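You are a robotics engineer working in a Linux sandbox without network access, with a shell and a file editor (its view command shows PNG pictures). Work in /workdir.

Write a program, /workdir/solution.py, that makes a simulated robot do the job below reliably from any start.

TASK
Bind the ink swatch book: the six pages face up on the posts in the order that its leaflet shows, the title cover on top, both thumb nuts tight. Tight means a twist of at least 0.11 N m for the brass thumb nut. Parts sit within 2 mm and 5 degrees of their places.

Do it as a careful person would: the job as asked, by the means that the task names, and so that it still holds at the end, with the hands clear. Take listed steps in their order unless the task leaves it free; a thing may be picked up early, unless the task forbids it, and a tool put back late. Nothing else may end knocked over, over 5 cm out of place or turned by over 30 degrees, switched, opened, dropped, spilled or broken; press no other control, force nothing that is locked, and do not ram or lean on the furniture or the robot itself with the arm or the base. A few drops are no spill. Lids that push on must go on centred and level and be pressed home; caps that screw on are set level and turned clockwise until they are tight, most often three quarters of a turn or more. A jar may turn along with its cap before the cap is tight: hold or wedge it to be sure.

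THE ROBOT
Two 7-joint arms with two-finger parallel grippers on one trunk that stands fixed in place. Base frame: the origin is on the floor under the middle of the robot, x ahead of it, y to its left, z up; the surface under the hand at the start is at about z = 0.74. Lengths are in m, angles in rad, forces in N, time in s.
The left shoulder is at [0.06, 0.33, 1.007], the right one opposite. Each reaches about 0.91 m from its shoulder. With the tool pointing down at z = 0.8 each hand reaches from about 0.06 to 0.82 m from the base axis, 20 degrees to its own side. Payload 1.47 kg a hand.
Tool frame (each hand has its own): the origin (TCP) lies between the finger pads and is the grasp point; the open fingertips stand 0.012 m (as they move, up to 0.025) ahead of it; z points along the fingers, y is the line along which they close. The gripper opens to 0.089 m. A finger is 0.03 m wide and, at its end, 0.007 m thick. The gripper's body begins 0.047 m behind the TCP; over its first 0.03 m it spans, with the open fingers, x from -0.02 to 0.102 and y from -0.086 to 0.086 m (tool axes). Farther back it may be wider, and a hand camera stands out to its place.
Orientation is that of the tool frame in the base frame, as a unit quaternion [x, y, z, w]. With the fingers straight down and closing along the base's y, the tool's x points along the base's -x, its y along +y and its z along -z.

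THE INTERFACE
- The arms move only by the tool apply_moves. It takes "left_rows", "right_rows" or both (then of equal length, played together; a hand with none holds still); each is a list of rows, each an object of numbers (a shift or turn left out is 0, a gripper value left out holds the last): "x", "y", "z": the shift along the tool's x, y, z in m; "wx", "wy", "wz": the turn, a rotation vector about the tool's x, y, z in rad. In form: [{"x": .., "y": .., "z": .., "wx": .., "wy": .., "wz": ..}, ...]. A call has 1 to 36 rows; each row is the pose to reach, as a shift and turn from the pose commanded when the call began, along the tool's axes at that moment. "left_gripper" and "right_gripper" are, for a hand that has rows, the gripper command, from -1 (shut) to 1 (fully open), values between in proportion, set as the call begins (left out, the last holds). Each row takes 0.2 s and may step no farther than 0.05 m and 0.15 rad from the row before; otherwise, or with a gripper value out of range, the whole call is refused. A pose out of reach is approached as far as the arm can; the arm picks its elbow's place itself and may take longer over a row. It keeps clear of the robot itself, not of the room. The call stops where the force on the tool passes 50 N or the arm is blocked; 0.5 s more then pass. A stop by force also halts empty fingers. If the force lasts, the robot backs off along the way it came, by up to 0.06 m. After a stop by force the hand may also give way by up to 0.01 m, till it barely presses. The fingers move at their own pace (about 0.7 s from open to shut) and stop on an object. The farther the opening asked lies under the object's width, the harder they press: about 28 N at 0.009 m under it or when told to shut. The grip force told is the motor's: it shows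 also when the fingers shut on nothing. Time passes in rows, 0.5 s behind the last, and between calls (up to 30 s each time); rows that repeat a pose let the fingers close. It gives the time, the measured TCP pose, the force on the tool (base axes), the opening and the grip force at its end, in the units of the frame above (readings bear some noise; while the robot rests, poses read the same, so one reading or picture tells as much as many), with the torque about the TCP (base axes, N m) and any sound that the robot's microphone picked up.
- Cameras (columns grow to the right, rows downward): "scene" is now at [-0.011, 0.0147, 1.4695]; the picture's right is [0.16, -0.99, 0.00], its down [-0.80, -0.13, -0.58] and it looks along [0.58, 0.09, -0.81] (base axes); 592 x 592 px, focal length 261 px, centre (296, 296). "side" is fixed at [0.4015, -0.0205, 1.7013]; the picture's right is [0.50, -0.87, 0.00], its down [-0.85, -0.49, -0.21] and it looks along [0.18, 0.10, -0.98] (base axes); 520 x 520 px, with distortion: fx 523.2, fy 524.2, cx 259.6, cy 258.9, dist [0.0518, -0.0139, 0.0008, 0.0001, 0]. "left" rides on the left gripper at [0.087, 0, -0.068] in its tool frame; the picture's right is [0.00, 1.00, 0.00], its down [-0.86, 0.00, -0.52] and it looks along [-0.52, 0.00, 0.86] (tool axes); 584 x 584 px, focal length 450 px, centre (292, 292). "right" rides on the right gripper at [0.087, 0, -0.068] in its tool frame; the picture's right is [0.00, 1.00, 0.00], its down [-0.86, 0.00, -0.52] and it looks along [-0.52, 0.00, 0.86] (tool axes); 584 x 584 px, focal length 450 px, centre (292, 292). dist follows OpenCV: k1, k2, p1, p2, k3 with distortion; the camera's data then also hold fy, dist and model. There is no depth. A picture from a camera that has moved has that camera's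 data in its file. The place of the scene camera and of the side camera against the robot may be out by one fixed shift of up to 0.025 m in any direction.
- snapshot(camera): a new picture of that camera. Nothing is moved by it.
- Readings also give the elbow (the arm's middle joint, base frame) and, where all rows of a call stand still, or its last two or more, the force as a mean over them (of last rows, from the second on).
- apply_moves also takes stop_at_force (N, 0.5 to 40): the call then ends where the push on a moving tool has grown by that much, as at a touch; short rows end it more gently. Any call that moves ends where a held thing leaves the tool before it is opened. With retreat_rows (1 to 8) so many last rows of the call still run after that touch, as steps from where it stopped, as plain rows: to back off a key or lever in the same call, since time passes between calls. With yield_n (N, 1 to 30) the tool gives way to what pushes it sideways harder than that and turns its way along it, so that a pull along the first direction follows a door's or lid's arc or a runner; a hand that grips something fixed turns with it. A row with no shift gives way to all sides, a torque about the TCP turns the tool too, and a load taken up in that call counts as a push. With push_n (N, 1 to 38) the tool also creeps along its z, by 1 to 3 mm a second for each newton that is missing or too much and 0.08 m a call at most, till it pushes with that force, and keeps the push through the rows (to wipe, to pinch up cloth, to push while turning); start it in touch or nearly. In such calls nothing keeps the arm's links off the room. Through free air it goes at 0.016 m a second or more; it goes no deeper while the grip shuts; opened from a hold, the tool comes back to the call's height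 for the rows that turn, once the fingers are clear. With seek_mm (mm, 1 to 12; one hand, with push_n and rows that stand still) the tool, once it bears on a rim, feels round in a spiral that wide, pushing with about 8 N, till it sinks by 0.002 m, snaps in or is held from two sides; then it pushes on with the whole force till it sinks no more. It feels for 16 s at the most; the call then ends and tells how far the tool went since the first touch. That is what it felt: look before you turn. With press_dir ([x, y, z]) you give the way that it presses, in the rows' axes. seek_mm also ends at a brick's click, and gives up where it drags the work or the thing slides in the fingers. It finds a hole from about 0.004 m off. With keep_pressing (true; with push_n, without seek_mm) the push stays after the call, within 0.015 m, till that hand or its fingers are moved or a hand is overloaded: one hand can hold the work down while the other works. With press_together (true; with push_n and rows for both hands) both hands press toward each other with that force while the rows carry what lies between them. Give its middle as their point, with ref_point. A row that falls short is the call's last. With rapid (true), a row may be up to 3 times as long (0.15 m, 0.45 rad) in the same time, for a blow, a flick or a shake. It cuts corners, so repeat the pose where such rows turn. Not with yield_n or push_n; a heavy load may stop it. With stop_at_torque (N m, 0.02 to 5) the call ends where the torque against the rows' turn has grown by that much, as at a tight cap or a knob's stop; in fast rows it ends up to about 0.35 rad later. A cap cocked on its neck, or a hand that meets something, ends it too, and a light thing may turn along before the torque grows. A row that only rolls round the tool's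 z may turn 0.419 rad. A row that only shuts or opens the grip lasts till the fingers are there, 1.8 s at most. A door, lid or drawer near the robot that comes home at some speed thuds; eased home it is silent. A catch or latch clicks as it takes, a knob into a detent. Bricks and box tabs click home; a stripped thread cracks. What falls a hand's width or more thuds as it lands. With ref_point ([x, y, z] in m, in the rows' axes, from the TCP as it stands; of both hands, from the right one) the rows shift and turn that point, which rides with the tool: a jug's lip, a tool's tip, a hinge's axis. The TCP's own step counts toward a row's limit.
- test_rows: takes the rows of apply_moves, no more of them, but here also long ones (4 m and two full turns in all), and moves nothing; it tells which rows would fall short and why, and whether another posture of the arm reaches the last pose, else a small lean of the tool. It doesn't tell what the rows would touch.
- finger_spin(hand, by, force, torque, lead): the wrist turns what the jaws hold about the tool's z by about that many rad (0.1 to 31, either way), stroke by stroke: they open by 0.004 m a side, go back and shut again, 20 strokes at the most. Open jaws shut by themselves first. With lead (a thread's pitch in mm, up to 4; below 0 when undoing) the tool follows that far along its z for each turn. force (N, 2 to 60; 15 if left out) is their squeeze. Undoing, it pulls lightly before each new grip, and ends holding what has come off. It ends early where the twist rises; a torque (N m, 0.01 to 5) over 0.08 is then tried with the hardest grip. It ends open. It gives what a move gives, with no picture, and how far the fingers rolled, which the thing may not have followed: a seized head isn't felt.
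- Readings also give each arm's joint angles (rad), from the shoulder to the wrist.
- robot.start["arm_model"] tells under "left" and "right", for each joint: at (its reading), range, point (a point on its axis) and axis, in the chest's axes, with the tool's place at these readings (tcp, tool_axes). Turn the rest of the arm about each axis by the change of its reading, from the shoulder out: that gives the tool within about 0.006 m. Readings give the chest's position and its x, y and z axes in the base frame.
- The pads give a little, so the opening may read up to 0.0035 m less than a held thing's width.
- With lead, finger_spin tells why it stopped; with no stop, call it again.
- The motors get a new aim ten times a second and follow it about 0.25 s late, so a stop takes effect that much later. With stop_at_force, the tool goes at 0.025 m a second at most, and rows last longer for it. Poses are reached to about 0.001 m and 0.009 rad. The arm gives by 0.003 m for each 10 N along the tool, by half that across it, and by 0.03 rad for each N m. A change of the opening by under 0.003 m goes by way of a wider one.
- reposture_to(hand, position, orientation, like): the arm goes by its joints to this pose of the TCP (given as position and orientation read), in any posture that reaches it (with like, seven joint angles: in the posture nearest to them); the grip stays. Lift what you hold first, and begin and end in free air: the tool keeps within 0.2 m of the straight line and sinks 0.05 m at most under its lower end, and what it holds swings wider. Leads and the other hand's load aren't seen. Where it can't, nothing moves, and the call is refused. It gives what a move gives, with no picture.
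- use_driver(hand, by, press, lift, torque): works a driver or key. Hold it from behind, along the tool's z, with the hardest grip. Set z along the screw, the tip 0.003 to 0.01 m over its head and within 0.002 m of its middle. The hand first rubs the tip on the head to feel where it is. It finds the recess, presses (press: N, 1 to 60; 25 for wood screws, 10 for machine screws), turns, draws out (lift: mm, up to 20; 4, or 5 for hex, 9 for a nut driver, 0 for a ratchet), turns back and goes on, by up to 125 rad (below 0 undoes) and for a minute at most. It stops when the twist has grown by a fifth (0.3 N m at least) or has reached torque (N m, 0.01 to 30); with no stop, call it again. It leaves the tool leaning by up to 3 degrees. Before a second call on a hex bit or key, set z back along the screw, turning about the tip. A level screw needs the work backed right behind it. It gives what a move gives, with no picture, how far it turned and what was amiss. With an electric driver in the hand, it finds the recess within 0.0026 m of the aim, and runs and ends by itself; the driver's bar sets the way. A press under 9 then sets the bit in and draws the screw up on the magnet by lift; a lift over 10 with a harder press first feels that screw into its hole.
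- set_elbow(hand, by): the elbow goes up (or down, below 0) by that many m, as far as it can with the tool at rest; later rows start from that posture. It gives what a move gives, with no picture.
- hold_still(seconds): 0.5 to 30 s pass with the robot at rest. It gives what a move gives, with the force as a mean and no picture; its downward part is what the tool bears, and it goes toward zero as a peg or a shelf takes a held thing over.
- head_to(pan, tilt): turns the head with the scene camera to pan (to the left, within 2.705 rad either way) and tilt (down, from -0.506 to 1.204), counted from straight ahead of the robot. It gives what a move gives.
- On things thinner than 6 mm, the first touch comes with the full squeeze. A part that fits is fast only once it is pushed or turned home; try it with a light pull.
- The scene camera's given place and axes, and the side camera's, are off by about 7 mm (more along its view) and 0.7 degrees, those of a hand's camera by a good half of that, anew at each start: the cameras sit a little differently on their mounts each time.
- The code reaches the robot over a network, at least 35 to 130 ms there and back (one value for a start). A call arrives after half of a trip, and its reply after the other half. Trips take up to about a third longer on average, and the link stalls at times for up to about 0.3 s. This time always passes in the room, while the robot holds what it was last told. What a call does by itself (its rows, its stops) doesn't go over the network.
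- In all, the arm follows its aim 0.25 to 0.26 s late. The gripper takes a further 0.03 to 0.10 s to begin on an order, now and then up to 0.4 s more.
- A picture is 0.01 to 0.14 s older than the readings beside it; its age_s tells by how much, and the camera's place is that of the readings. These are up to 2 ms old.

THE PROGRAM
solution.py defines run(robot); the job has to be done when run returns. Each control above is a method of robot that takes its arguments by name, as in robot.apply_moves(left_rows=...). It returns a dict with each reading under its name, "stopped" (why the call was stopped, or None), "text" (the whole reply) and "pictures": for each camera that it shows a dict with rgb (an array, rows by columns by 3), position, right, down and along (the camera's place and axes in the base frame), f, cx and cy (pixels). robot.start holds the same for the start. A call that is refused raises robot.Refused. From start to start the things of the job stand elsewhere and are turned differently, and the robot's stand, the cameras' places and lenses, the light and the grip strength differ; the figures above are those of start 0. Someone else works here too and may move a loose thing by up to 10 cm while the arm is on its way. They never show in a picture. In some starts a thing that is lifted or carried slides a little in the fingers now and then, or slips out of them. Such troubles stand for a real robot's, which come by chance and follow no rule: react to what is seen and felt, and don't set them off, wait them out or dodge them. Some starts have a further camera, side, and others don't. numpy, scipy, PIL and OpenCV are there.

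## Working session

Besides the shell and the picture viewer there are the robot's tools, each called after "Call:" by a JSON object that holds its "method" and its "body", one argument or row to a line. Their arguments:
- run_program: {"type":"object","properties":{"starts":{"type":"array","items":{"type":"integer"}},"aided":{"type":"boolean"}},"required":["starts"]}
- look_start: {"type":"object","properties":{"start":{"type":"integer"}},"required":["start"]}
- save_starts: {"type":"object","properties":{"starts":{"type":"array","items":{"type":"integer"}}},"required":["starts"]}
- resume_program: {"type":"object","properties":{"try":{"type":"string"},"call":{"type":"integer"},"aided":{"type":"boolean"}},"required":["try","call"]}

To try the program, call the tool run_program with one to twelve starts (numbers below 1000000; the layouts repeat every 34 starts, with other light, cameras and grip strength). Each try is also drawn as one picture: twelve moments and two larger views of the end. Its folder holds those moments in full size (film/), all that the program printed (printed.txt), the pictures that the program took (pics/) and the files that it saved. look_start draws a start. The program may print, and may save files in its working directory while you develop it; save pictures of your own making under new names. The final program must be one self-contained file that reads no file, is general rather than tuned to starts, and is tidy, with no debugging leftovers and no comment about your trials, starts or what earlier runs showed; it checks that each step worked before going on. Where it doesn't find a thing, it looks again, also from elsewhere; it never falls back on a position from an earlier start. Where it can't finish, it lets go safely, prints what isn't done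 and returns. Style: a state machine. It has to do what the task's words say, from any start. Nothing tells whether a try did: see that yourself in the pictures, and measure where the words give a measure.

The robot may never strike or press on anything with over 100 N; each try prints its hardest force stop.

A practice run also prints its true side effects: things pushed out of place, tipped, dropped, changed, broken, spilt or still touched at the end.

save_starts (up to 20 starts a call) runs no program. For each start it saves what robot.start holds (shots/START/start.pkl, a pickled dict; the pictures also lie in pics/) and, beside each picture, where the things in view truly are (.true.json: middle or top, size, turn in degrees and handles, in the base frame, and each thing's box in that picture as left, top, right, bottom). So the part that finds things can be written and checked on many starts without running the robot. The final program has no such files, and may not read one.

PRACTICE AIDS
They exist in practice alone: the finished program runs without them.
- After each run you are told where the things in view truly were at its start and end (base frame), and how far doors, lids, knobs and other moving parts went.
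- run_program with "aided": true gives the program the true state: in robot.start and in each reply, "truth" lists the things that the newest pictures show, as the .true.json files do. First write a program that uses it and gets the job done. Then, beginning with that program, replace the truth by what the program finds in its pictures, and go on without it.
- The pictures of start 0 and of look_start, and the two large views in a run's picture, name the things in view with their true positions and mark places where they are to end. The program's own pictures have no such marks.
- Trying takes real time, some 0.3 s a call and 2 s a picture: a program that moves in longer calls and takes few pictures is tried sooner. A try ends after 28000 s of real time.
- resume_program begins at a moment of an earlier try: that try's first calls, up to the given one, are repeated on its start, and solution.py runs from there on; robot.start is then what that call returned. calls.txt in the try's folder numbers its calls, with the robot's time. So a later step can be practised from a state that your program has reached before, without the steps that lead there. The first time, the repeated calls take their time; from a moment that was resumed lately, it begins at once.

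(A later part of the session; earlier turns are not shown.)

```bash
cd /workdir; cat dev/t_leaf.py dev/off.py dev/z_dev.py dev/ex6.py dev/ex12.py
```

```text
exec(open('src/a_head.py').read()); exec(open('src/b_arm.py').read()); exec(open('src/c_view.py').read())
import pickle
class R: start=pickle.load(open('shots/0/start.pkl','rb'))
rig=Rig(R)
def aim(target,dist,R):
    cam=np.array(target)-dist*(R@CAMERA_AXES[:,2]); return Pose(cam-R@CAMERA_PLACE,R)
for C in ((0.55,0.12),(0.6,-0.08),(0.7,0.07),(0.6,0.07)):
  for h in rig.hands:
    out=[]
    want=unit(np.array([1,0,-0.8]))
    for y in range(0,360,15):
      for p in range(-60,31,15):
        for r in range(-45,46,15):
            Rm=downward(y*DEG,p*DEG,r*DEG); d=Rm@CAMERA_AXES[:,2]; off=math.acos(d@want)
            if off<20*DEG:
                P=aim([C[0]+0.29,C[1],0.87],0.5,Rm); q=h.kinematics.solve(P)
                if q is not None: out.append((h.kinematics.strain(q)+slope(-Rm[:,2])+off,y,p,r,round(off/DEG),P.p.round(2),q.round(1)))
    out.sort(key=lambda t:t[0]); print(C,h.name,len(out)); [print('   ',o) for o in out[:3]]
import sys,glob,pickle,time,os
sys.path.insert(0,'/workdir/dev')
from data import *
for f in sorted(glob.glob('/workdir/src/[a-z]_*.py')): exec(compile(open(f).read(),f,'exec'))
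np.set_printoptions(precision=2,suppress=True,linewidth=220)
class FakeHand:
    def __init__(s,name):
        s.name=name; s.mount_error=Pose(np.zeros(3)); s.frame_error=np.zeros(3); s.white_balance=np.ones(3,np.float32); s.opening=0.089
def dataset(d):
    recs=load(d); H={n:FakeHand(n) for n in HANDS}; th={}
    for r in recs:
        H[r['hand']].opening=r['opening']; r['view']=View(r['pic'],H[r['hand']])
        for t in r['truth']: th[(t['name'],tuple(t['centre']))]=t
    return recs,H,list(th.values())
def true_sheets(th):
    out=[]
    for t in th:
        if 'swatch page' in t['name']: out.append(Sheet(t['name'].split()[0],level([*t['centre'][:2],0.7624],t['yaw']*DEG)))
        if 'title' in t['name']: out.append(Sheet('title',level([*t['centre'][:2],0.763],t['yaw']*DEG)))
    return out
def draw(view,parts,scale=2,found=True,crop=None,reach=2):
    im=cv2.resize(np.clip(view.rgb[...,::-1],0,255).astype(np.uint8),None,fx=scale,fy=scale,interpolation=cv2.INTER_CUBIC)
    allp=[]
    for p in parts:
        m=Match(p,view,reach)
        if not len(m.points): continue
        r=m.linearise()[0]; px=view.pixels(p.pose.place(m.points)); allp.append(px)
        for q,rr,w in zip(px,r,m.weight):
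            cv2.circle(im,tuple(((q+0.5)*scale-0.5).round().astype(int).tolist()),1 if scale>2 else 0,(0,255,0) if abs(rr)<1 and w>0.3 else (0,0,255),-1)
    if crop and allp:
        c=(np.vstack(allp).mean(0)*scale).astype(int); im=cv2.getRectSubPix(im,(crop,crop),(float(c[0]),float(c[1])))
    return im
def calibrated(d):
    recs,H,th=dataset(d); f='/workdir/dev/cache_'+os.path.basename(d)+'.pkl'
    C=np.array([t for t in th if 'board' in t['name']][0]['centre'])-[0.035,0,0]
    if os.path.exists(f):
        for n,(p,R,e) in pickle.load(open(f,'rb')).items(): H[n].mount_error=Pose(p,R); H[n].frame_error=e
        return recs,H,th,C
    for n,h in H.items():
        sheets=[s for s in true_sheets(th) if s.name!='title' and (s.pose.p[1]>C[1])==(n=='left')]
        for s in sheets: s.slack=np.array([0.02,0.02,0.02,0.01,0.01,0.3])
        fit(sheets,[r['view'] for r in recs if r['hand']==n and r['tag']=='cal'],(20,14,10,6,4,3,2,2),h)
        fit(sheets,[r['view'] for r in recs if r['hand']==n and r['tag']!='leaflet'],(14,10,6,4,3,2,2),h)
        h.frame_error=-np.mean([s.pose.p-s.anchor.p for s in sheets],0)
    pickle.dump({n:(h.mount_error.p,h.mount_error.R,h.frame_error) for n,h in H.items()},open(f,'wb'))
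    return recs,H,th,C


# ================= development logging (not part of the final program)
import time as _time, traceback as _tb, json as _json, pickle as _pickle
_LOG = open("log.txt", "a", buffering=1)
_S = dict(n=0, truth=[], b=None, t0=_time.time())
np.set_printoptions(precision=1, suppress=True, linewidth=200)
def _log(*a): print(*a, file=_LOG)
def _d(P):
    if P is None: return 'None'
    y = math.atan2(-P.R[0, 1], P.R[1, 1])
    return f"{P.p*1e3} y{y/DEG:.0f} p{-math.asin(np.clip(P.R[2,0],-1,1))/DEG:.0f} r{math.asin(np.clip(P.R[2,1],-1,1))/DEG:.0f}"
def _t(P): return f"{P.p*1e3} yaw{P.yaw/DEG:.1f} tilt{P.tilt/DEG:.1f}"
def _truth(key):
    return ' '.join(f"T{np.array(t['centre'])*1e3} yaw{t.get('yaw')} tilt{t.get('tilt')}" for t in _S['truth'] if key in t['name'])
_act = Rig.act
def _act2(self, control, **k):
    r = _act(self, control, **k); _S['n'] += 1
    h = k.get('hand') or ('left' if 'left_rows' in k else 'right' if 'right_rows' in k else _S.get('h', 'left')); _S['h'] = h
    H = self.hands[HANDS.index(h)]
    extra = {a: b for a, b in k.items() if not a.endswith('rows') and a not in ('hand', 'position', 'orientation', 'like')}
    _log(f"    c{_S['n']} t{r['time']:.0f} {control[:6]} {h[0]} n{len(k.get(h+'_rows',[]))} {_d(H.pose)} o{H.opening*1e3:.1f} g{H.read('grip_force'):.0f} F{np.array(H.read('ft_force'))} el{np.array(H.read('elbow'))*100} q{np.array(H.read('joint angles'))[[0,1,2,6]]}",
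         ' '.join(f"{a[-7:]}={np.round(b,2)}" for a, b in extra.items()), 'STOP ' + r['stopped'][:150] if r['stopped'] else '')
    if control in ('finger_spin', 'hold_still') or 'seek_mm' in k or 'stop_at_torque' in k:
        _log('      >>', ' | '.join(l for l in r['text'].split('\n') if not l.startswith(('left_', 'right_', 'time', 'chest', 'head'))), H.read('wrist_torque'))
    for l in r['text'].split('\n'):
        if 'leant' in l or ('hardest press' in l and l != _S.get('press')):
            _log('      LEAN', l); _S['press'] = l if 'hardest' in l else _S.get('press')
        if 'sound' in l or 'heard' in l: _log('      SOUND', l)
    return r
Rig.act = _act2
_rep = Hand.reposture
def _rep2(self, goal, legs=1):
    r = _rep(self, goal, legs)
    if not r: _log('      REFUSED reposture', legs, _d(goal))
    return r
Hand.reposture = _rep2
_rbj = route_by_joints
def route_by_joints(scene, hand, goal, points):
    r = _rbj(scene, hand, goal, points)
    if not r: _log('      NOJOINTROUTE', _d(hand.pose), '->', _d(goal))
    return r
_vi = View.__init__
def _vi2(self, picture, hand):
    _vi(self, picture, hand); _S['pic'] = _S.get('pic', 0) + 1; self.k = _S['pic']
    cv2.imwrite(f"v{self.k:03d}.png", np.asarray(picture['rgb'])[..., ::-1])
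    meta = {a: b for a, b in picture.items() if a != 'rgb'}
    _pickle.dump(dict(meta=meta, hand=hand.name, opening=hand.opening, mp=hand.mount_error.p, mR=hand.mount_error.R, fe=hand.frame_error, truth=_S['truth']), open(f"v{self.k:03d}.pkl", 'wb'))
View.__init__ = _vi2
_look = Hand.look
def _look2(self):
    v = _look(self); _S['n'] += 1
    _log(f"    c{_S['n']} LOOK v{v.k} {self.name[0]} {_d(v.tool)}")
    return v
Hand.look = _look2
def _wrap(name, show):
    f = globals()[name]
    def g(*a, **k):
        t = _time.time(); r = f(*a, **k)
        if _S.get('depth', 0) == 0 or name not in ('refit_sheet', 'best_nut'): _log(f"      {name} {_time.time()-t:.1f}s:", show(r, *a) if r is not None else None)
        return r
    globals()[name] = g
def _deep(name):
    f = globals()[name]
    def g(*a, **k):
        _S['depth'] = 1
        try: return f(*a, **k)
        finally: _S['depth'] = 0
    globals()[name] = g
_deep('find_sheets'); _deep('measure_nut')
_wrap('refit_sheet', lambda r, *a: f"{r.name} {_t(r.pose)} s{r.support:.2f}/{r.seen:.2f} {_truth(r.name)}")
_wrap('find_sheets', lambda r, *a: '; '.join(f"{n} {_t(s.pose)} s{s.support:.2f}" for n, s in r.items()))
_wrap('find_cover', lambda r, *a: f"{_t(r.pose)} s{r.support:.2f}")
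_wrap('read_leaflet', lambda r, *a: r)
_wrap('leaflet_foot', lambda r, *a: r)
_wrap('brass_spots', lambda r, *a: [p[:2] * 1e3 for p in r[:6]])
for _n in ('best_nut', 'measure_nut'): _wrap(_n, lambda r, *a: f"{r.pose.p*1e3} tilt{r.pose.tilt/DEG:.1f} az{math.atan2(r.axis[1],r.axis[0])/DEG:.0f} s{r.support:.2f}/{r.seen:.2f} {_truth('nut')}")
for _n in ('plan_sheet_grasp', 'plan_nut_grasp', 'plan_nut_rescue'): _wrap(_n, lambda r, *a: f"{r.hand.name} {_d(r.pose)} open{r.opening*1e3:.0f} touch{r.touch} then {_d(r.then) if isinstance(r.then,Pose) else r.then and round(r.then/DEG)}")
def _method(name, show):
    f = getattr(Binder, name)
    def g(self, *a, **k):
        r = f(self, *a, **k); _log(f"      {name}:", show(self, r) if r is not None else None); return r
    setattr(Binder, name, g)
_method('calibrate', lambda b, r: f"mount {b.hand.mount_error.p*1e3} {turn_vector(b.hand.mount_error.R)/DEG} " + '; '.join(f"{n} {_t(s.pose)} s{s.support:.2f}" for n, s in r.items()))
_method('measure_cover', lambda b, r: f"{_t(r.pose)} s{r.support:.2f} {_truth('post')}")
_method('see_held_sheet', lambda b, r: f"grip {b.grip.p*1e3}")
_method('see_held_nut', lambda b, r: f"grip {b.grip.p*1e3} axis {b.grip.R[:,2]*100}")
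_step = Binder.step
def _step2(self, state):
    _log(f"{state.name} {self.job} t{self.rig.reading['time']:.0f} c{_S['n']} real{_time.time()-_S['t0']:.0f}" + (f" !! {self.trouble}" if state.name in ('RECOVER', 'GIVE_UP') else ''))
    sc = self.scene
    if state.name == 'RECOVER' and isinstance(self.trouble, Exception) and not isinstance(self.trouble, Trouble): _log('  BUG Error ' + ''.join(_tb.format_exception(self.trouble))[-900:])
    _pickle.dump(dict(cover=sc.cover and (sc.cover.pose.p, sc.cover.pose.R), foot=sc.leaflet_foot, risers=[(r.p, r.R) for r in sc.risers.values()], sheets={n: (s.pose.p, s.pose.R) for n, s in sc.sheets.items()},
                      bound=sc.bound, nuts=[(n.pose.p, n.pose.R) for n in sc.nuts], on_post=[n and (n.pose.p, n.pose.R) for n in sc.on_post], job=self.job, state=state.name,
                      hands={h.name: (h.mount_error.p, h.mount_error.R, h.frame_error, h.offset) for h in self.rig.hands}, hand=self.hand.name, order=self.order, tight=self.tight, seated=self.seated,
                      grip=self.grip and (self.grip.p, self.grip.R), width=self.width), open(f"s{_S['n']:03d}.pkl", 'wb'))
    return _step(self, state)
Binder.step = _step2
class _Robot:
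    def __init__(s, r): s._r = r
    def __getattr__(s, n):
        f = getattr(s._r, n)
        if n != 'snapshot': return f
        def g(**k):
            r = f(**k); _S['truth'] = r.get('truth') or []; return r
        return g
def run(robot):
    b = Binder(_Robot(robot))
    try: b.run()
    except Exception: _log(_tb.format_exc()); print('CRASH', _tb.format_exc()[-300:])
    _log(f"END t{b.rig.reading['time']:.0f} real{_time.time()-_S['t0']:.0f}")
_wrap('plan_push', lambda r, *a: f"{r[0].name} {_d(r[1])} shift {r[2]*1e3} touch{r[3]}")
def extra(r): print('   >>',' | '.join(l for l in r['text'].split('\n') if not l.startswith(('left_','right_','time','chest','head'))))
def campose(p):
    R=np.c_[p['right'],p['down'],p['along']]@MOUNT_R.T; return p['position']-R@MOUNT_P,R
def run(robot):
    b = Bot(robot); h='right'
    def tell(n):
        for t in b.r.snapshot(camera=h)['truth']:
            if n in t['name']: print('   truth',{k:v for k,v in t.items() if k not in('box','size')})
    b.repo('left',[0.42,0.40,0.93],down(D(180)))
    R=down(D(180))
    b.repo(h,[0.59,-0.045,0.85],R)
    t0,R0=campose(b.snap(h)); r0=b.pose(h)[0]
    for d,n,hold in (([0,0,0],1,0),([0.0005,0,0],1,0),([0.001,0,0],1,1),([0,0.001,0],1,0),([0,-0.002,0],1,0),([0,0,0.005],1,0),([0,0,0.01],5,0),([0,0,0.01],1,0),([0,0,0],1,0),([0,0,0.01],10,0),([0,0,-0.01],1,3)):
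        rows=[dict(zip('xyz',np.array(d)*k/n)) for k in range(1,n+1)]; rows+=rows[-1:]*hold
        b.call('apply_moves',right_rows=rows); t,R1=campose(b.snap(h)); r=b.pose(h)[0]
        print('cmd',d,n,hold,'cam',np.round(1000*R0.T@(t-t0),2),'read',np.round(1000*R0.T@(r-r0),2),'rot',np.round(1000*Rot.from_matrix(R0.T@R1).as_rotvec(),1)); t0,R0,r0=t,R1,r
    R=down(D(177)); w=0.052
    b.go(h,[0.59,-0.045,0.80],R,grip=0.066/0.0445-1,hold=1,quiet=True)
    b.go(h,[0.59,-0.045,0.7535+tip(w)],R,step=0.01,hold=1); b.grip(h,0.04)
    b.go(h,[0.59,-0.045,0.80],R,quiet=True); R=down(D(180))
    b.go(h,[0.44,-0.045,0.80],R,quiet=True)
    b.go(h,[0.44,-0.045,0.7415+tip(w)],R,step=0.01,hold=1); b.grip(h,0.06); tell('red')
    for up,pre in ((0.0015,0.060),(0.0005,0.060),(-0.0005,0.060),(0.0025,0.060)):
        b.go(h,[0.44,-0.045,0.77],R,grip=pre/0.0445-1,hold=1,quiet=True)
        b.go(h,[0.44,-0.045,0.755],R,step=0.001,stop_at_force=2.5)
        p=b.pose(h)[0]
        b.go(h,p+[0,0,up],R); b.grip(h,0.04)
        b.go(h,p+[0,0,0.008],R,step=0.004); tell('red')
        b.go(h,p+[0,0,0.002],R,quiet=True); b.grip(h,0.06)
    b.go(h,[0.44,-0.045,0.82],R,grip=0.034/0.0445-1,quiet=True)
    R=down(D(90)); N=np.array([0.515,0.103])
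    b.go(h,[*N,0.83],R,hold=1); b.snap(h); 
    b.go(h,[*N,0.754+tip(0.02)],R,step=0.01,hold=1); b.grip(h,0.011); b.snap(h)
    b.go(h,[*N,0.83],R,step=0.01,quiet=True); P=np.array([0.617,0.102])
    b.go(h,[*P,0.83],R,hold=1); b.go(h,[*P,0.814],R,hold=1); b.snap(h); tell('nut')
    r=b.go(h,[*P,0.80],R,step=0.001,stop_at_force=3); b.snap(h); tell('nut')
    for k in range(3):
        r=b.call('finger_spin',hand=h,by=12.0,force=15,torque=0.15,lead=0.8); b.show('spin',h); extra(r); print(b.dt, r.keys()); b.snap(h); tell('nut')
    b.go(h,[*P,0.85],R,grip=0)
    b.snap(h); tell('nut')

# measure the twist that each finished nut holds
_clear = Binder.clear
def _clear2(self):
    if all(self.tight):
        for self.job in (0, 1):
            R = self.reach_round_nut(); hand = self.hand; middle = self.scene.on_post[self.job].pose.p
            def yaws(): return [(t['centre'][1], t['yaw']) for t in _S['truth'] if 'nut' in t['name'] or 'post' in t['name']]
            before = yaws(); hand.set_opening(2 * NUT_RADIUS - SQUEEZE); seen = []
            start = hand.pose; zero = np.mean([hand.act('hold_still', seconds=0.5)[hand.name + '_wrist_torque'][2] for _ in range(4)])
            for k in range(1, 30):
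                pose = Pose(middle + turn(-UP * 0.012 * k) @ (start.p - middle), turn(-UP * 0.012 * k) @ start.R)
                hand.play([pose] * 2)
                seen.append(round(float(np.mean([hand.act('hold_still', seconds=0.5)[hand.name + '_wrist_torque'][2] for _ in range(2)]) - zero), 2))
                if len(seen) > 1 and min(abs(seen[-1]), abs(seen[-2])) > 0.125: break
            hand.set_opening(NUT_OPENING); hand.travel(hand.pose.raised(0.02)); hand.look()
            _log('      TWIST', self.job, seen, before, '->', yaws())
    return _clear(self)
Binder.clear = _clear2
```

```bash
cd /workdir; cat dev/t_slide.py | head -40; cat src/a_head.py; sed -n 1,110p src/c_view.py; grep -n "def leaflet" -A12 src/f_plan.py
```

```text
from t_plan import *
def load(run, k):
    n=int(run.split('start')[1])%34
    class R: start=pickle.load(open(f'/workdir/shots/{n}/start.pkl','rb'))
    rig=Rig(R); s=pickle.load(open(f'/workdir/runs/{run}/s{k:03d}.pkl','rb')); sc=Scene()
    sc.set_board(PostCover(Pose(*s['cover']),ON_A_LEVEL)); sc.leaflet_foot=s['foot']; sc.risers=dict(enumerate(Pose(*r) for r in s['risers']))
    sc.sheets={n:Sheet(n,Pose(*p)) for n,p in s['sheets'].items()}; sc.bound=s['bound']; sc.nuts=[Nut(Pose(*p)) for p in s['nuts']]
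    sc.on_post=[p and Nut(Pose(*p)) for p in s['on_post']]
    for h in rig.hands: h.parking.p[1]=sc.board.p[1]+0.38*h.side; h.pictured=h.parking
    return rig,sc,s
if __name__=='__main__':
  for k in map(int,sys.argv[2:]):
    rig,sc,s=load(sys.argv[1],k); sh=sc.sheets[s['job']]
    t=time.time(); g=plan_sheet_grasp(sc,sh,rig.hands,[],False); print(sh.pose.p*1e3,sh.pose.tilt/DEG,g and (desc(g.pose),g.touch),'%.1fs'%(time.time()-t))
    t=time.time(); p=plan_slide(sc,sh,rig.hands); print('   ',p and (p[0].name,p[1].p*1e3,desc(p[1]),p[2]*1e3),'%.1fs'%(time.time()-t))
"""Bind the ink swatch book: six pages in the leaflet's order, the title cover, two thumb nuts.

The hand cameras are calibrated on the pages, every part is located by fitting its known shape to
pictures, and a state machine (class Binder) takes the parts one by one and checks each step.
Lengths are in m and angles in rad unless a name says otherwise.
"""
import collections
import enum
import functools
import itertools
import math

import cv2
import numpy as np
from scipy.ndimage import maximum_filter1d
from scipy.spatial.transform import Rotation

# ---------------------------------------------------------------- the kit
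PAGE_SIZE = (0.096, 0.052, 0.0024)
COVER_SIZE = (0.100, 0.056, 0.003)
BOARD_SIZE = (0.66, 0.25, 0.012)
BOARD_OFFSET = 0.035                       # from the nest to the board's middle, toward the posts
RISER_SIZE = (0.062, 0.022, 0.008)         # the block on which a sheet is laid out
HOLES = np.array([[-0.032, 0.017, 0.0], [0.032, 0.017, 0.0]])
HOLE_RADIUS = 0.003
POST_HEIGHT, POST_RADIUS, POST_TIP_RADIUS = 0.027, 0.00235, 0.0017
NEST_WALL, NEST_ARM = 0.0086, 0.024        # the corner blocks round the back cover
SWATCHES = [(0.00473, -0.02006, 0.01640, 0.00269, 0.25),                  # x0, y0, x1, y1, share of white
            (0.01816, -0.02006, 0.02987, 0.00269, 0.50),
            (0.03157, -0.02006, 0.04337, 0.00269, 0.75)]
LABEL = (-0.0337, -0.021, 0.0337, 0.004)
INKS = ("red", "green", "teal", "blue", "purple", "black")
INK_HUES = (354, 125, 184, 216, 267)       # degrees; black has none
TITLE = "title"
LEAFLET_LEAN = math.radians(33)
NUT_RADIUS, NUT_DISC = 0.010, 0.008        # the knurled disc
NUT_FOOT = 0.007                           # from the middle of the disc down to the end of the collar
NUT_SOLIDS = ((0.0095, -0.0037, 0.0037), (0.0064, -0.0066, -0.0037))      # radius and z span between the chamfers
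BORE_RADIUS = 0.0028
NUT_SLIDE = 0.0045                         # how far it slides down a post before the thread begins
THREAD_PITCH_MM = 0.8
NUT_TORQUE = 0.16                          # N m, safely over the 0.11 that counts as tight

# ---------------------------------------------------------------- the robot
HANDS = ("left", "right")
TABLE_GUESS = 0.74
PARKING = np.array([0.56, 0.30, 0.97])     # for the left hand; far enough out for the upper arm to lean forward
MAX_OPENING = 0.089
FINGER_WIDTH, FINGER_THICKNESS = 0.030, 0.007
CAMERA_PLACE = np.array([0.087, 0.0, -0.068])
CAMERA_TILT = math.atan2(0.517, 0.856)
CAMERA_AXES = np.array([[0.0, -math.cos(CAMERA_TILT), -math.sin(CAMERA_TILT)],
                        [1.0, 0.0, 0.0],
                        [0.0, -math.sin(CAMERA_TILT), math.cos(CAMERA_TILT)]])
UP = np.array([0.0, 0.0, 1.0])
DEG = math.pi / 180


# ---------------------------------------------------------------- geometry
def wrap(angle):
    return (angle + math.pi) % (2 * math.pi) - math.pi


def unit(v):
    return v / np.maximum(np.linalg.norm(v, axis=-1, keepdims=True), 1e-12)


def turn(vector):
    return cv2.Rodrigues(np.asarray(vector, float))[0]


def turn_vector(R):
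    return Rotation.from_matrix(R).as_rotvec()


def swing(a, b):
    """The shortest rotation that takes the direction a to b."""
    axis = np.cross(a, b)
    return turn(unit(axis) * math.atan2(np.linalg.norm(axis), float(a @ b)))


def upright_along(axis):
    """Axes whose z is the given unit vector."""
    return turn(UP * math.atan2(axis[1], axis[0])) @ turn([0, slope(axis), 0])


def slope(direction):
    """The angle between a unit vector and the vertical."""
    return math.acos(np.clip(direction[2], -1, 1))


def heading(angle):
    return np.array([math.cos(angle), math.sin(angle), 0.0])


def downward(yaw, pitch=0.0, roll=0.0):
    """Tool axes with the fingers down. At yaw 0 the camera is on the robot's side; pitch lowers it."""
    return turn(UP * yaw) @ np.diag([-1.0, 1.0, -1.0]) @ turn([0, -pitch, 0]) @ turn([roll, 0, 0])


class Pose:
    """A rigid placement: position p and axes R (columns)."""

    def __init__(self, p, R=None):
        self.p = np.array(p, float)
        self.R = np.eye(3) if R is None else np.array(R, float)

    def __matmul__(self, other):
        return Pose(self.p + self.R @ other.p, self.R @ other.R)

    def inverse(self):
        return Pose(-self.R.T @ self.p, self.R.T)

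    def place(self, points):
        return np.asarray(points) @ self.R.T + self.p

    def local(self, points):
        return (np.asarray(points) - self.p) @ self.R

    def shifted(self, by):
        return Pose(self.p + by, self.R)

    def raised(self, by):
        return self.shifted(UP * by)

    def nudged(self, step):
        """Shifted by step[:3] and turned by step[3:6] about its own origin, in its parent's axes."""
        return Pose(self.p + step[:3], turn(step[3:6]) @ self.R)

    @property
    def yaw(self):
        return math.atan2(self.R[1, 0], self.R[0, 0])

    @property
    def tilt(self):
        return slope(self.R[:, 2])


def level(p, yaw=0.0):
    return Pose(p, turn(UP * yaw))


def gap(a, b):
    """How far apart two poses are, with a turn counted at a lever of 0.1 m."""
    return np.linalg.norm(a.p - b.p) + 0.1 * np.linalg.norm(turn_vector(a.R.T @ b.R))


MOUNT = Pose(CAMERA_PLACE, CAMERA_AXES)


def aim(target, distance, R):
    """The tool pose with these axes whose camera looks at the target from that distance."""
    return Pose(target - R @ (distance * CAMERA_AXES[:, 2] + CAMERA_PLACE), R)


def tip_reach(opening):
    """How far the fingertips stand ahead of the TCP."""
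    return float(np.interp(opening, [0, 0.02, 0.035, 0.052, 0.06, 0.07, 0.089],
                           [0.0244, 0.0253, 0.0246, 0.0228, 0.0212, 0.0186, 0.0123]))


def sheet_size(name):
    return COVER_SIZE if name == TITLE else PAGE_SIZE


def grid(xs, ys, zs):
    return np.array(list(itertools.product(xs, ys, zs)), float)


@functools.lru_cache(maxsize=64)
def finger_points(opening):
    """Points on the ends of both fingers, in the tool frame."""
    tip, inner = tip_reach(opening), opening / 2
    across = np.linspace(-FINGER_WIDTH / 2, FINGER_WIDTH / 2, 11)
    ends = grid(across, inner + np.linspace(0, FINGER_THICKNESS, 3), [tip])
    heights = tip - np.array([0.004, 0.008, 0.016, 0.023, 0.03])
    sides = grid(across[[0, 5, 10]], [inner, inner + FINGER_THICKNESS], heights)
    backs = grid(across[[2, 5, 8]], [inner + 0.012], tip - np.array([0.016, 0.03]))
    one = np.vstack([ends, sides, backs])
    return np.vstack([one, one * [1, -1, 1]])


BODY_POINTS = np.vstack([
    grid([-0.02, 0.02], np.linspace(-0.07, 0.07, 7), [-0.03, -0.077]),
    grid([0.04, 0.07, 0.104], [-0.028, 0.0, 0.028], [-0.047, -0.085]),
    grid([-0.04, 0.04], [-0.05, 0.0, 0.05], [-0.075, -0.11, -0.15]),
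    grid([-0.055, 0.055], [-0.06, 0.0, 0.06], [-0.2, -0.25, -0.3]),
])


# ---------------------------------------------------------------- pictures
def sample(image, pixels):
    """Bilinear values of an image at pixel positions of any shape (..., 2)."""
    flat = np.asarray(pixels, np.float32).reshape(-1, 2)
    count = len(flat)
    flat = np.vstack([flat, np.zeros((1024 - count % 1024, 2), np.float32)]).reshape(-1, 1024, 2)
    values = cv2.remap(image, flat, None, cv2.INTER_LINEAR, borderMode=cv2.BORDER_REPLICATE)
    return values.reshape(-1, *image.shape[2:])[:count].reshape(np.shape(pixels)[:-1] + image.shape[2:])


def blur(image, sigma):
    return cv2.GaussianBlur(image, (0, 0), sigma)


class View:
    """One picture of a hand camera, with the means to go between pixels and places."""

    def __init__(self, picture, hand):
        self.hand = hand
        self.opening = hand.opening
        self.rgb = blur(np.asarray(picture["rgb"], np.float32)[..., :3], 0.6)
        red, green, blue = np.moveaxis(np.log(self.rgb + 8), 2, 0)
        glare = np.clip((self.rgb[..., 0] - 240) / 12, 0, 1) * np.clip((green - blue) / 0.12, 0, 1)
        self.brass = np.maximum(1.6 * green - 0.6 * red - blue, np.where(glare > 0, 0.6 * glare, -1)).astype(np.float32)
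        self.warmth = blur(red - blue, 1.0)
        u, _, vt = np.linalg.svd(np.column_stack([picture["right"], picture["down"], picture["along"]]))
        self.reported = Pose(picture["position"], u @ vt)
        self.focal = np.array([picture["f"], picture.get("fy", picture["f"])], float)
        self.centre = np.array([picture["cx"], picture["cy"]], float) - 0.5
        self.clear = self.mask_fingers()

    @property
    def tool(self):
        return self.reported.shifted(self.hand.frame_error) @ MOUNT.inverse()

    @property
    def camera(self):
        return self.reported.shifted(self.hand.frame_error) @ self.hand.mount_error

    def mask_fingers(self):
        clear = np.zeros(self.rgb.shape[:2], np.uint8)
        clear[4:-4, 4:-4] = 1
        tip, inner = tip_reach(self.opening), self.opening / 2
        for side in (-1, 1):
            hull = np.vstack([grid([-0.016, 0.016], [inner - 0.001, inner + 0.008], [tip + 0.001, tip - 0.03]),
                              grid([-0.018, 0.018], [inner - 0.001, inner + 0.03], [tip - 0.04, -0.06])])
            pixels = self.pixels(self.tool.place(hull * [1, side, 1]))
            cv2.fillConvexPoly(clear, cv2.convexHull(pixels.round().astype(np.int32)), 0)
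        return clear

    def pixels(self, points):
        local = self.camera.local(points)
        return local[..., :2] / np.maximum(local[..., 2:], 0.01) * self.focal + self.centre

    def rays(self, pixels):
        flat = (np.asarray(pixels) - self.centre) / self.focal
        return unit(np.concatenate([flat, np.ones_like(flat[..., :1])], axis=-1) @ self.camera.R.T)

    def on_level(self, pixels, z):
        rays, origin = self.rays(pixels), self.camera.p
        return origin + rays * (z - origin[2]) / np.minimum(rays[..., 2:], -1e-3)

    def shows(self, points):
        return sample(self.clear, self.pixels(points)) > 0

    def flatten(self, image, plane, size, step):
        """The image as it lies on a plane: columns along the plane's x, rows along its y, centred on its origin."""
        camera = self.camera
        corner = plane.place([-(size[0] - 1) * step / 2, -(size[1] - 1) * step / 2, 0])
        lens = np.array([[self.focal[0], 0, self.centre[0]], [0, self.focal[1], self.centre[1]], [0, 0, 1]])
        warp = lens @ camera.R.T @ np.column_stack([plane.R[:, 0] * step, plane.R[:, 1] * step, corner - camera.p])
        return cv2.warpPerspective(image, warp, size, flags=cv2.INTER_LINEAR | cv2.WARP_INVERSE_MAP)


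# ---------------------------------------------------------------- fitting shapes to pictures
BRIGHTER, DARKER, BRASS, DIFFERENT = range(4)
PRINT, HOLE, OUTLINE, METAL = range(4)
FIT_TOLERANCE = np.array([1.0, 1.0, 1.0, 1.3])      # pixels, for each kind of edge


class Edges:
    """Points on a part's edges, each with the directions along the edge and across it from inside to outside.

    inside tells how the inside looks against the outside. Edges of one kind share an offset in the fit,
    which takes up the effect of blur and shading.
    """

    def __init__(self, points, along, across, inside, kind):
        self.points = np.asarray(points, float).reshape(-1, 3)
        self.along, self.across = (np.broadcast_to(v, self.points.shape) for v in (along, across))
        self.inside, self.kind = (np.broadcast_to(v, len(self.points)) for v in (inside, kind))

    def fields(self):
        return self.points, self.along, self.across, self.inside, self.kind

    def __add__(self, other):
        return Edges(*(np.concatenate(pair) for pair in zip(self.fields(), other.fields())))

    def __getitem__(self, keep):
        return Edges(*(field[keep] for field in self.fields()))

    def facing(self, eye):
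        return np.sum(self.across * (eye - self.points), axis=1) > 0

    def silhouette(self, eye, thickness):
        """For the top outline of a slab: on the sides that face the eye, the lower edge instead."""
        return Edges(self.points - np.outer(self.facing(eye), UP * thickness), *self.fields()[1:])

57:    def leaflet(self, lean):
58-        """A plane through the leaflet's foot, leaning back by that much: x to the right, y up along it."""
59-        return self.board @ Pose([0, self.leaflet_foot, -BOARD_SIZE[2]], turn([math.pi / 2 - lean, 0, 0]))
60-
61-    def solids(self):
62-        """Everything that stands on the table: its owner, the middle of its top, its length and its width."""
63-        yield "board", self.board, BOARD_SIZE
64-        yield "leaflet", self.leaflet(LEAFLET_LEAN - 5 * DEG) @ Pose([0, 0.17, 0]), (1.0, 0.34)
65-        yield "nest", self.cover.pose, np.add(COVER_SIZE, 2 * NEST_WALL)
66-        yield "stack", self.cover.pose.raised(self.stack), np.add(PAGE_SIZE, 2 * BOOK_MARGIN)
67-        for riser in self.risers.values():
68-            yield "riser", riser, RISER_SIZE
69-        for sheet in self.sheets.values():
```

```bash
cd /workdir; sed -n 236,262p runs/024_start371/log.txt | cut -c1-330; grep -l read_leaflet runs/*/log.txt | wc -l; grep -h read_leaflet runs/*/log.txt | sed 's/.*s: //' | sort | uniq -c
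```

```text
    c127 t290 apply_ r n3 [479.9  85.2 872.5] y-91 p-0 r0 o0.0 g23 F[-0.3  0.4  0.5] el[ 22.2 -22.8 123.6] q[ 0.4  0.5  0.4 -0.6]  
    c128 t292 repost r n0 [478.5  83.5 931.2] y-180 p-25 r0 o0.0 g23 F[ 0.5 -0.8 -1.1] el[ 14.1 -23.5 127.8] q[0.9 0.3 0.  1.2]  
    c129 t293 apply_ r n2 [478.5  84.8 931.5] y-180 p-25 r0 o88.9 g0 F[-0.9  0.   0.8] el[ 14.1 -23.5 127.8] q[0.9 0.3 0.  1.2] gripper=1.0 
    c130 LOOK v38 r [478.3  84.7 931.3] y-180 p-25 r0
      find_sheets 2.1s: blue [549.7  69.5 761.6] yaw-90.0 tilt0.1 s0.93; red [540.  -45.8 764.7] yaw-2.8 tilt1.6 s0.98; black [497.3  83.8 758.9] yaw-90.6 tilt3.2 s0.92; title [661.5 150.1 761.3] yaw-92.3 tilt4.3 s0.99
      find_sheets 18.0s: black [497.2  83.8 759. ] yaw-90.6 tilt3.6 s0.92
PICK_SHEET black t293 c130 real468
      plan_sheet_grasp 8.3s: left [496.3 121.  781.9] y98 p-22 r-3 open69 touchTrue then [550.5 106.2 788.6] y98 p-20 r0
    c131 t308 repost r n0 [ 560.  -320.1  970.6] y-180 p0 r0 o88.9 g0 F[0.1 0.  0.3] el[ 14.1 -32.7 129.4] q[ 0.   0.1 -0.   0. ]  
    c132 t309 apply_ r n2 [ 559.9 -319.3  969.2] y-180 p0 r0 o88.9 g0 F[-0.7  0.4 -0.1] el[ 14.2 -32.8 129.1] q[ 0.   0.1 -0.   0. ]  
    c133 t312 apply_ l n14 [495.7 121.5 817.7] y98 p-22 r-3 o68.7 g0 F[-0.3  1.1 -0.3] el[ 16.8  31.9 128.2] q[-0.1  0.2  0.5 -1.6] gripper=0.54 
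    c134 LOOK v39 l [495.3 121.5 817.6] y98 p-22 r-3
      refit_sheet 0.0s: black [496.9  84.  758.1] yaw-90.9 tilt4.4 s0.89/1.00 T[497.  84. 755.] yaw-91.0 tilt4
      plan_sheet_grasp 0.4s: left [495.8 120.6 782.1] y97 p-21 r-4 open69 touchTrue then [550.7 106.4 788.6] y98 p-20 r0
    c135 t314 apply_ l n2 [496.1 121.1 799. ] y97 p-21 r-5 o68.7 g0 F[ 0.5 -0.2 -0.6] el[ 18.7  32.  127.7] q[-0.1  0.3  0.5 -1.6]  
    c136 t317 apply_ l n11 [496.8 119.9 778.1] y97 p-21 r-4 o68.7 g0 F[-0.4 -0.3  0.2] el[ 20.   31.9 127.1] q[-0.1  0.3  0.5 -1.6] t_force=3.5 STOP stopped in row 11 (left hand): the force on the tool changed by as much as was asked; the commanded pose now lies on the row's line, as far along as t
    c137 t318 apply_ l n1 [495.  120.8 780.6] y97 p-20 r-4 o52.1 g28 F[-0.2 -0.1  0.3] el[ 20.   31.8 127.2] q[-0.1  0.3  0.5 -1.6] gripper=-0.1 STOP stopped in row 1 (left hand): the force on the tool passed its limit at 50 N (the readings are from after the stop); the commanded pose is now the mea
    c138 t319 apply_ l n2 [494.9 121.5 810. ] y97 p-20 r-4 o52.1 g28 F[ 0.2  0.1 -0.6] el[ 17.4  31.8 128.3] q[-0.1  0.2  0.5 -1.5]  
    c139 LOOK v40 l [494.9 121.  809.9] y97 p-20 r-4
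      refit_sheet 0.0s: black [497.4  83.2 788.1] yaw-87.4 tilt4.2 s0.89/0.92 T[497.  84. 785.] yaw-87.0 tilt4
      see_held_sheet: grip [27.8  3.6 33.5]
THREAD_SHEET black t319 c139 real501
    c140 t320 apply_ l n5 [550.6 106.8 819.7] y94 p-19 r0 o52.1 g28 F[-0.3  0.4  0.9] el[ 21.5  31.8 126. ] q[-0.   0.4  0.4 -1.4]  
    c141 LOOK v41 l [550.7 107.  820.2] y94 p-19 r0
      refit_sheet 0.1s: black [550.   69.6 797.6] yaw-90.0 tilt0.2 s0.89/0.92 T[550.  70. 795.] yaw-90.0 tilt0
      see_held_sheet: grip [27.9  3.6 33.5]
    c142 t322 apply_ l n2 [551.9 107.2 811.7] y94 p-19 r-0 o52.1 g29 F[ 0.3 -0.2  0.1] el[ 22.   31.6 125.6] q[-0.   0.4  0.4 -1.4]  
120
    119 ['black', 'purple', 'blue', 'teal', 'green', 'red']
      1 ['purple', 'blue', 'black', 'teal', 'green', 'red']
```

```bash
cd /workdir; cat src/b_arm.py | sed -n 60,223p; cat src/g_work.py
```

```text
class Trouble(Exception):
    """A step did not go as planned."""


class Stuck(Trouble):
    """The arm did not get where it was sent."""


class Hand:
    """Moves and pictures of one hand. Poses are kept in the frame in which its camera reports."""

    def __init__(self, rig, name):
        self.rig, self.name = rig, name
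        start = rig.reading
        chest = Pose(start["chest position"], np.array(start["chest axes"], float).T)
        self.kinematics = Kinematics(start["arm_model"][name], chest)
        self.mount_error = Pose(np.zeros(3))
        self.frame_error = np.zeros(3)
        self.offset = np.zeros(3)
        self.pictured = None
        self.side = np.sign(self.kinematics.shoulder[1])
        self.parking = Pose(PARKING * [1, self.side, 1], downward(math.pi))

    @property
    def other(self):
        return next(hand for hand in self.rig.hands if hand is not self)

    def read(self, what):
        return self.rig.reading[f"{self.name}_{what}"]

    @property
    def opening(self):
        return self.read("opening")

    @property
    def pose(self):
        if self.pictured is not None:
            return self.pictured
        return Pose(self.read("position") - self.offset, Rotation.from_quat(self.read("orientation")).as_matrix())

    def look(self):
        view = View(self.rig.robot.snapshot(camera=self.name)["pictures"][self.name], self)
        self.pictured = view.tool
        self.offset += 0.4 * (self.read("position") - self.pictured.p - self.offset)
        return view

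    def shift_frame(self, by):
        self.frame_error, self.offset, self.pictured = self.frame_error + by, self.offset - by, None

    def act(self, control, **arguments):
        self.pictured = None
        return self.rig.act(control, **arguments)

    def play(self, poses, opening=None, **options):
        """Run through the poses, one a row. Returns why the move was stopped, or None."""
        start, rows = self.pose, []
        for pose in poses:
            row = np.r_[start.local(pose.p), turn_vector(start.R.T @ pose.R)]
            rows.append(dict(zip(("x", "y", "z", "wx", "wy", "wz"), row.tolist())))
        options[f"{self.name}_rows"] = rows
        if opening is not None:
            options[f"{self.name}_gripper"] = float(np.clip(2 * opening / MAX_OPENING - 1, -1, 1))
        return self.act("apply_moves", **options)["stopped"]

    def spin_and_lean(self, pose):
        """Split an orientation into a lean and a yaw that is counted within the last joint's range."""
        lean, middle = swing(-UP, pose.R[:, 2]), self.kinematics.azimuth(pose) + math.pi
        if np.linalg.norm(pose.p[:2] - self.pose.p[:2]) < 0.02 and np.trace(pose.R.T @ self.pose.R) > 2.99:
            middle -= self.kinematics.sign * self.read("joint angles")[6]
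        upright = lean.T @ pose.R
        return middle + wrap(math.atan2(-upright[1, 0], -upright[0, 0]) - middle), turn_vector(lean)

    def between(self, start, goal, step):
        """Poses along a straight line; the hand turns the way that the last joint allows."""
        (yaw0, lean0), (yaw1, lean1) = self.spin_and_lean(start), self.spin_and_lean(goal)

        def poses(count):
            return [Pose(start.p + t * (goal.p - start.p),
                         turn(lean0 + t * (lean1 - lean0)) @ downward(yaw0 + t * (yaw1 - yaw0)))
                    for t in np.arange(count + 1) / count]
        rough = poses(8)
        angle = 8 * max(np.linalg.norm(turn_vector(a.R.T @ b.R)) for a, b in zip(rough, rough[1:]))
        return poses(max(1, math.ceil(np.linalg.norm(goal.p - start.p) / step), math.ceil(angle / 0.135)))[1:]

    def move(self, *goals, step=0.04, settle=1, opening=None, **options):
        """Go through the goals on straight lines. Returns why the move was stopped, or None."""
        poses = [self.pose]
        for goal in goals:
            poses += self.between(poses[-1], goal, step)
        poses = poses[1:] + [poses[-1]] * settle
        while poses:
            start = self.pose
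            count = next((i for i, pose in enumerate(poses[:36])
                          if np.linalg.norm(turn_vector(start.R.T @ pose.R)) > 2.8), 36)
            first = start.inverse() @ poses[0]
            if np.linalg.norm(first.p) > 0.049 or np.linalg.norm(turn_vector(first.R)) > 0.148:
                raise Stuck("the arm fell short of its way")
            stopped = self.play(poses[:count], opening, **options)
            if stopped:
                return stopped
            poses, opening = poses[count:], None
        return None

    def travel(self, *goals, opening=None):
        """Go through the goals in free air, and make sure that the hand has arrived with its elbow up."""
        goal, stopped = goals[-1], self.move(*goals, opening=opening)
        if stopped:
            raise Trouble(stopped)
        joints = self.kinematics.solve(goal)
        if joints is not None:
            elbow = self.kinematics.elbow(joints)
            if np.linalg.norm(self.read("elbow") - elbow) > 0.08:
                self.act("set_elbow", hand=self.name, by=float(max(0.005, elbow[2] - self.read("elbow")[2])))
        for _ in range(2):
            if gap(self.pose, goal) < 0.005:
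                return
            stopped = self.move(goal)
            if stopped:
                raise Trouble(stopped)
        if gap(self.pose, goal) > 0.02:
            raise Stuck("the arm does not get to its place")

    def lower(self, goal, force, gently=0.006):
        """Go straight to the goal, the last part slowly, and stop at a touch. Returns why it stopped, or None."""
        start = self.pose
        length = np.linalg.norm(goal.p - start.p)
        brake = Pose(goal.p + (start.p - goal.p) * min(1.0, gently / max(length, 1e-6)), goal.R)
        poses = self.between(start, brake, 0.005) + self.between(brake, goal, max(0.0012, gently / 16))
        return self.play(poses + [goal], stop_at_force=force)

    def holds(self, width):
        return self.read("grip_force") > 5 and abs(self.opening - width) < 0.005

    def set_opening(self, opening, **options):
        return self.play([self.pose], opening, **options)

    def reposture(self, goal, legs=1):
        """Go to the goal by the joints, and end with the elbow up. Returns whether the arm can do so."""
        end = self.kinematics.solve(goal)
        if end is None:
            return False
        for joints in np.linspace(self.read("joint angles"), end, legs + 1)[1:]:
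            pose = self.kinematics.forward(joints)[0]
            try:
                reading = self.act("reposture_to", hand=self.name, position=(pose.p + self.offset).tolist(),
                                   orientation=Rotation.from_matrix(pose.R).as_quat().tolist(), like=joints.tolist())
            except self.rig.robot.Refused:
                return False
            if reading["stopped"]:
                raise Trouble(reading["stopped"])
        return True


class Rig:
    """The robot and its latest readings."""

    def __init__(self, robot):
        self.robot = robot
        self.reading = robot.start
        self.hands = [Hand(self, name) for name in HANDS]

    def act(self, control, **arguments):
        self.reading = {**self.reading, **getattr(self.robot, control)(**arguments)}
        return self.reading


# ---------------------------------------------------------------- getting about and looking
OVERVIEW_SPOTS = ((0.6, 0.2), (0.6, -0.2), (0.6, 0.0), (0.72, 0.3), (0.72, -0.3), (0.5, 0.3), (0.5, -0.3), (0.5, 0.0))
CALIBRATION_VIEWS = ((90, 0, 0), (90, -28, 2), (180, -15, 1), (270, 0, 2), (270, -28, 0))       # yaw, pitch, which page
NO_LOAD = np.zeros((0, 3))


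def overview_pose(x, y):
    """The tool pose for a picture of this spot from high above, with the wrist well ahead of the shoulder."""
    pitch = np.interp(x, [0.5, 0.6, 0.72], [-8, -18, -33]) * DEG
    return aim(np.array([x, y, TABLE_GUESS]), 0.47, downward(math.pi, pitch))


class Worker:
    """Takes the hands about over the table and keeps the scene up to date from their pictures."""

    def __init__(self, robot):
        self.rig = Rig(robot)
        self.scene = Scene()
        self.hand = self.rig.hands[0]

    @property
    def hands(self):
        return [self.hand, self.hand.other]

    def go(self, goal, opening=None, load=NO_LOAD):
        """Take the working hand to a pose, with a load given as points in the tool frame."""
        scene, hand = self.scene, self.hand
        openings = (hand.opening, hand.opening if opening is None else opening)
        points = np.vstack([finger_points(round(each, 3)) for each in openings] + [BODY_POINTS, load])
        ends = scene.cover and elbow_may_stray(scene, hand, goal) and route_by_joints(scene, hand, goal, points)
        if ends:
            if gap(hand.pose, ends[0]) > 0.002:
                hand.travel(ends[0])
            if not hand.reposture(ends[1]):
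                hand.reposture(ends[1], legs=3)
        corners = route(scene, hand, goal, points) if scene.cover else [goal]
        if opening is not None and len(corners) > 1 and hand.pose.p[2] < corners[0].p[2] - 0.01:
            hand.travel(corners.pop(0))
        hand.travel(*corners, opening=opening)

    def park(self, hand):
        if gap(hand.pose, hand.parking) > 0.02:
            self.hand = hand
            self.go(hand.parking)

    def use(self, hand):
        """Make this hand the working one, with the other out of its way."""
        self.park(hand.other)
        self.hand = hand

    def look_at(self, target, distance, yaw, pitch=0.0, hands=None):
        """A picture of a place, from about that yaw and pitch of the tool; None if no hand gets there."""
        found = viewpoint(self.scene, hands or self.hands, target, distance, yaw, pitch)
        if found is None:
            return None
        self.use(found[0])
        self.go(found[1], MAX_OPENING)
        return self.hand.look()

    def looks_at(self, target, distance, angles, hands=None):
        """Pictures of a place, taken one by one as they are asked for; angles are yaws and pitches in degrees."""
        for yaw, pitch in angles:
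            view = self.look_at(target, distance, yaw * DEG, pitch * DEG, hands)
            if view:
                yield view

    def overviews(self, near=None):
        """Pictures from high over the table, taken one by one as they are asked for."""
        spots = list(OVERVIEW_SPOTS)
        if near is not None:
            spots.sort(key=lambda spot: np.linalg.norm(near[:2] - spot) + abs(spot[0] - 0.6))
        for x, y in spots:
            hand, pose = min(self.hands, key=lambda hand: abs(hand.parking.p[1] - y)), overview_pose(x, y)
            if gap(hand.pose, pose) < 0.01:
                yield hand.look()
            elif self.scene.cover is None or self.scene.effort(hand, pose) < math.inf:
                self.use(hand)
                self.go(pose, MAX_OPENING)
                yield hand.look()

    def sheets_in(self, view, lost=None):
        """The loose sheets in a picture. One that is lost is also sought leaning on the posts."""
        scene = self.scene
        z = (scene.board.p[2] if scene.cover else TABLE_GUESS + BOARD_SIZE[2]) + RISER_SIZE[2]
        middle = view.on_level(view.centre, z)
        sheets = list(find_sheets(view, [level(middle)], 1.6 * np.linalg.norm(middle - view.camera.p)).values())
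        if lost:
            slopes = [scene.cover.pose @ Pose(UP * 0.6 * POST_HEIGHT, turn(35 * DEG * axis)) for axis in ring(8)]
            sheets += find_sheets(view, slopes, 0.2, [lost]).values()
        return {sheet.name: sheet for sheet in sorted(sheets, key=lambda sheet: sheet.support)
                if sheet.name not in scene.bound and abs(sheet.pose.p[2] - z) < 0.045}

    def note_nuts(self, view, apart=0.02):
        """Add to the scene what looks like a loose nut from above, if it is so far apart from the known ones."""
        scene = self.scene
        for spot in brass_spots(view, scene.board.p[2] + NUT_DISC / 2):
            x, y, _ = scene.board.local(spot)
            posts = view.on_level(view.pixels([scene.post(0), scene.post(1)]), spot[2])
            new = np.linalg.norm(posts - spot, axis=1).min() > 0.02 and not scene.nuts_near(spot, apart)
            if new and y < scene.leaflet_foot and abs(x) < BOARD_SIZE[0] / 2 + 0.2:
                scene.nuts.append(Nut(Pose(spot)))

    def calibrate(self):
        """Fit the working hand's camera mount to pictures of the pages nearest to it. Returns them, or None."""
        hand = self.hand
        pages = sorted((sheet for sheet in self.scene.sheets.values() if sheet.name != TITLE),
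                       key=lambda sheet: -sheet.pose.p[1] * hand.side)[:3]
        pages.sort(key=lambda sheet: sheet.pose.p[1])
        views = [view for yaw, pitch, k in CALIBRATION_VIEWS
                 for view in self.looks_at(pages[k % len(pages)].pose.p, 0.22, [(yaw, pitch)], [hand])]
        sheets, matches = {}, []
        for view in reversed(views):
            for name, seen in self.sheets_in(view).items():
                sheet = sheets.setdefault(name, Sheet(name, seen.pose))
                if gap(seen.pose, sheet.pose) < 0.025:
                    matches.append(Match(seen, view, 2))
                    matches[-1].part = sheet
        if len({match.view for match in matches}) < 4:
            return None
        before, parts = hand.mount_error, list(sheets.values())
        adjust(parts, matches, (40, 20, 10, 5, 3, 2, 1), hand)
        for part in parts:
            if part.pose.tilt < 3 * DEG:
                part.anchor, part.slack = level(part.pose.p, part.pose.yaw), np.array(ON_A_LEVEL)
        for reach in (3, 2, 2):
            matches = [Match(match.part, match.view, reach) for match in matches]
            adjust(parts, matches, (reach, 0.5 * reach, 0.3 * reach), hand)
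        if np.median([part.support for part in parts]) < 0.8 or gap(hand.mount_error, Pose(np.zeros(3))) > 0.02:
            hand.mount_error = before
            return None
        return sheets

    def measure_cover(self, guess, slack, stack=0.0):
        """The back cover and its posts as close pictures of the working hand show them near a guessed pose, or None."""
        views, away = [], 180 + 90 * self.hand.side
        angles = [(away, 0), (180, -5), (-away, 0), (away, -25)]
        bare = [nut is None for nut in self.scene.on_post]
        for view in self.looks_at(guess.raised(stack).p, 0.19, angles, [self.hand]):
            views.append(view)
            if len(views) > 1:
                first = None if stack else find_cover(views[0], guess, 0.2) or find_cover(view, guess, 0.2)
                cover = refit_cover(first.pose if first else guess, views, slack, stack, bare)
                if cover.support > 0.65:
                    return cover
        return None

    def measure_loose_nut(self, near):
        """The nut near a place, with its pose settled on what it lies on where it is flat; None if there is none."""
        views, nut = [], None
        for view in self.looks_at(near, 0.17, [(60, 0), (180, 0), (300, 0), (120, -25), (240, -25)]):
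            spots = brass_spots(view, near[2])
            if not views and not any(np.linalg.norm(spot - near) < 0.03 for spot in spots):
                return None
            views.append(view)
            nut = measure_nut(views, near) if len(views) > 2 else None
            if nut:
                break
        if nut and abs(nut.axis[2]) > math.cos(9 * DEG):
            up = UP * np.sign(nut.axis[2])
            excess = self.scene.heights(nut.pose.p) - nut_height(slope(up))
            nut.pose = Pose(nut.pose.p - UP * excess * (abs(excess) < 0.0015), upright_along(up))
        return nut

    def nut_on_post(self, index, views):
        """The nut that these pictures show on a post, at whatever height, or None."""
        tip = self.scene.post(index)
        lowest = self.scene.stack - POST_HEIGHT + NUT_FOOT
        nut = best_nut([Pose(tip + UP * z) for z in np.arange(lowest, NUT_FOOT + 0.001, 0.002)], views,
                       (0.0006, 0.0006, 0.02, 0.01, 0.01, 0.01), Pose(tip))
        return nut if nut.support > 0.45 else None
```

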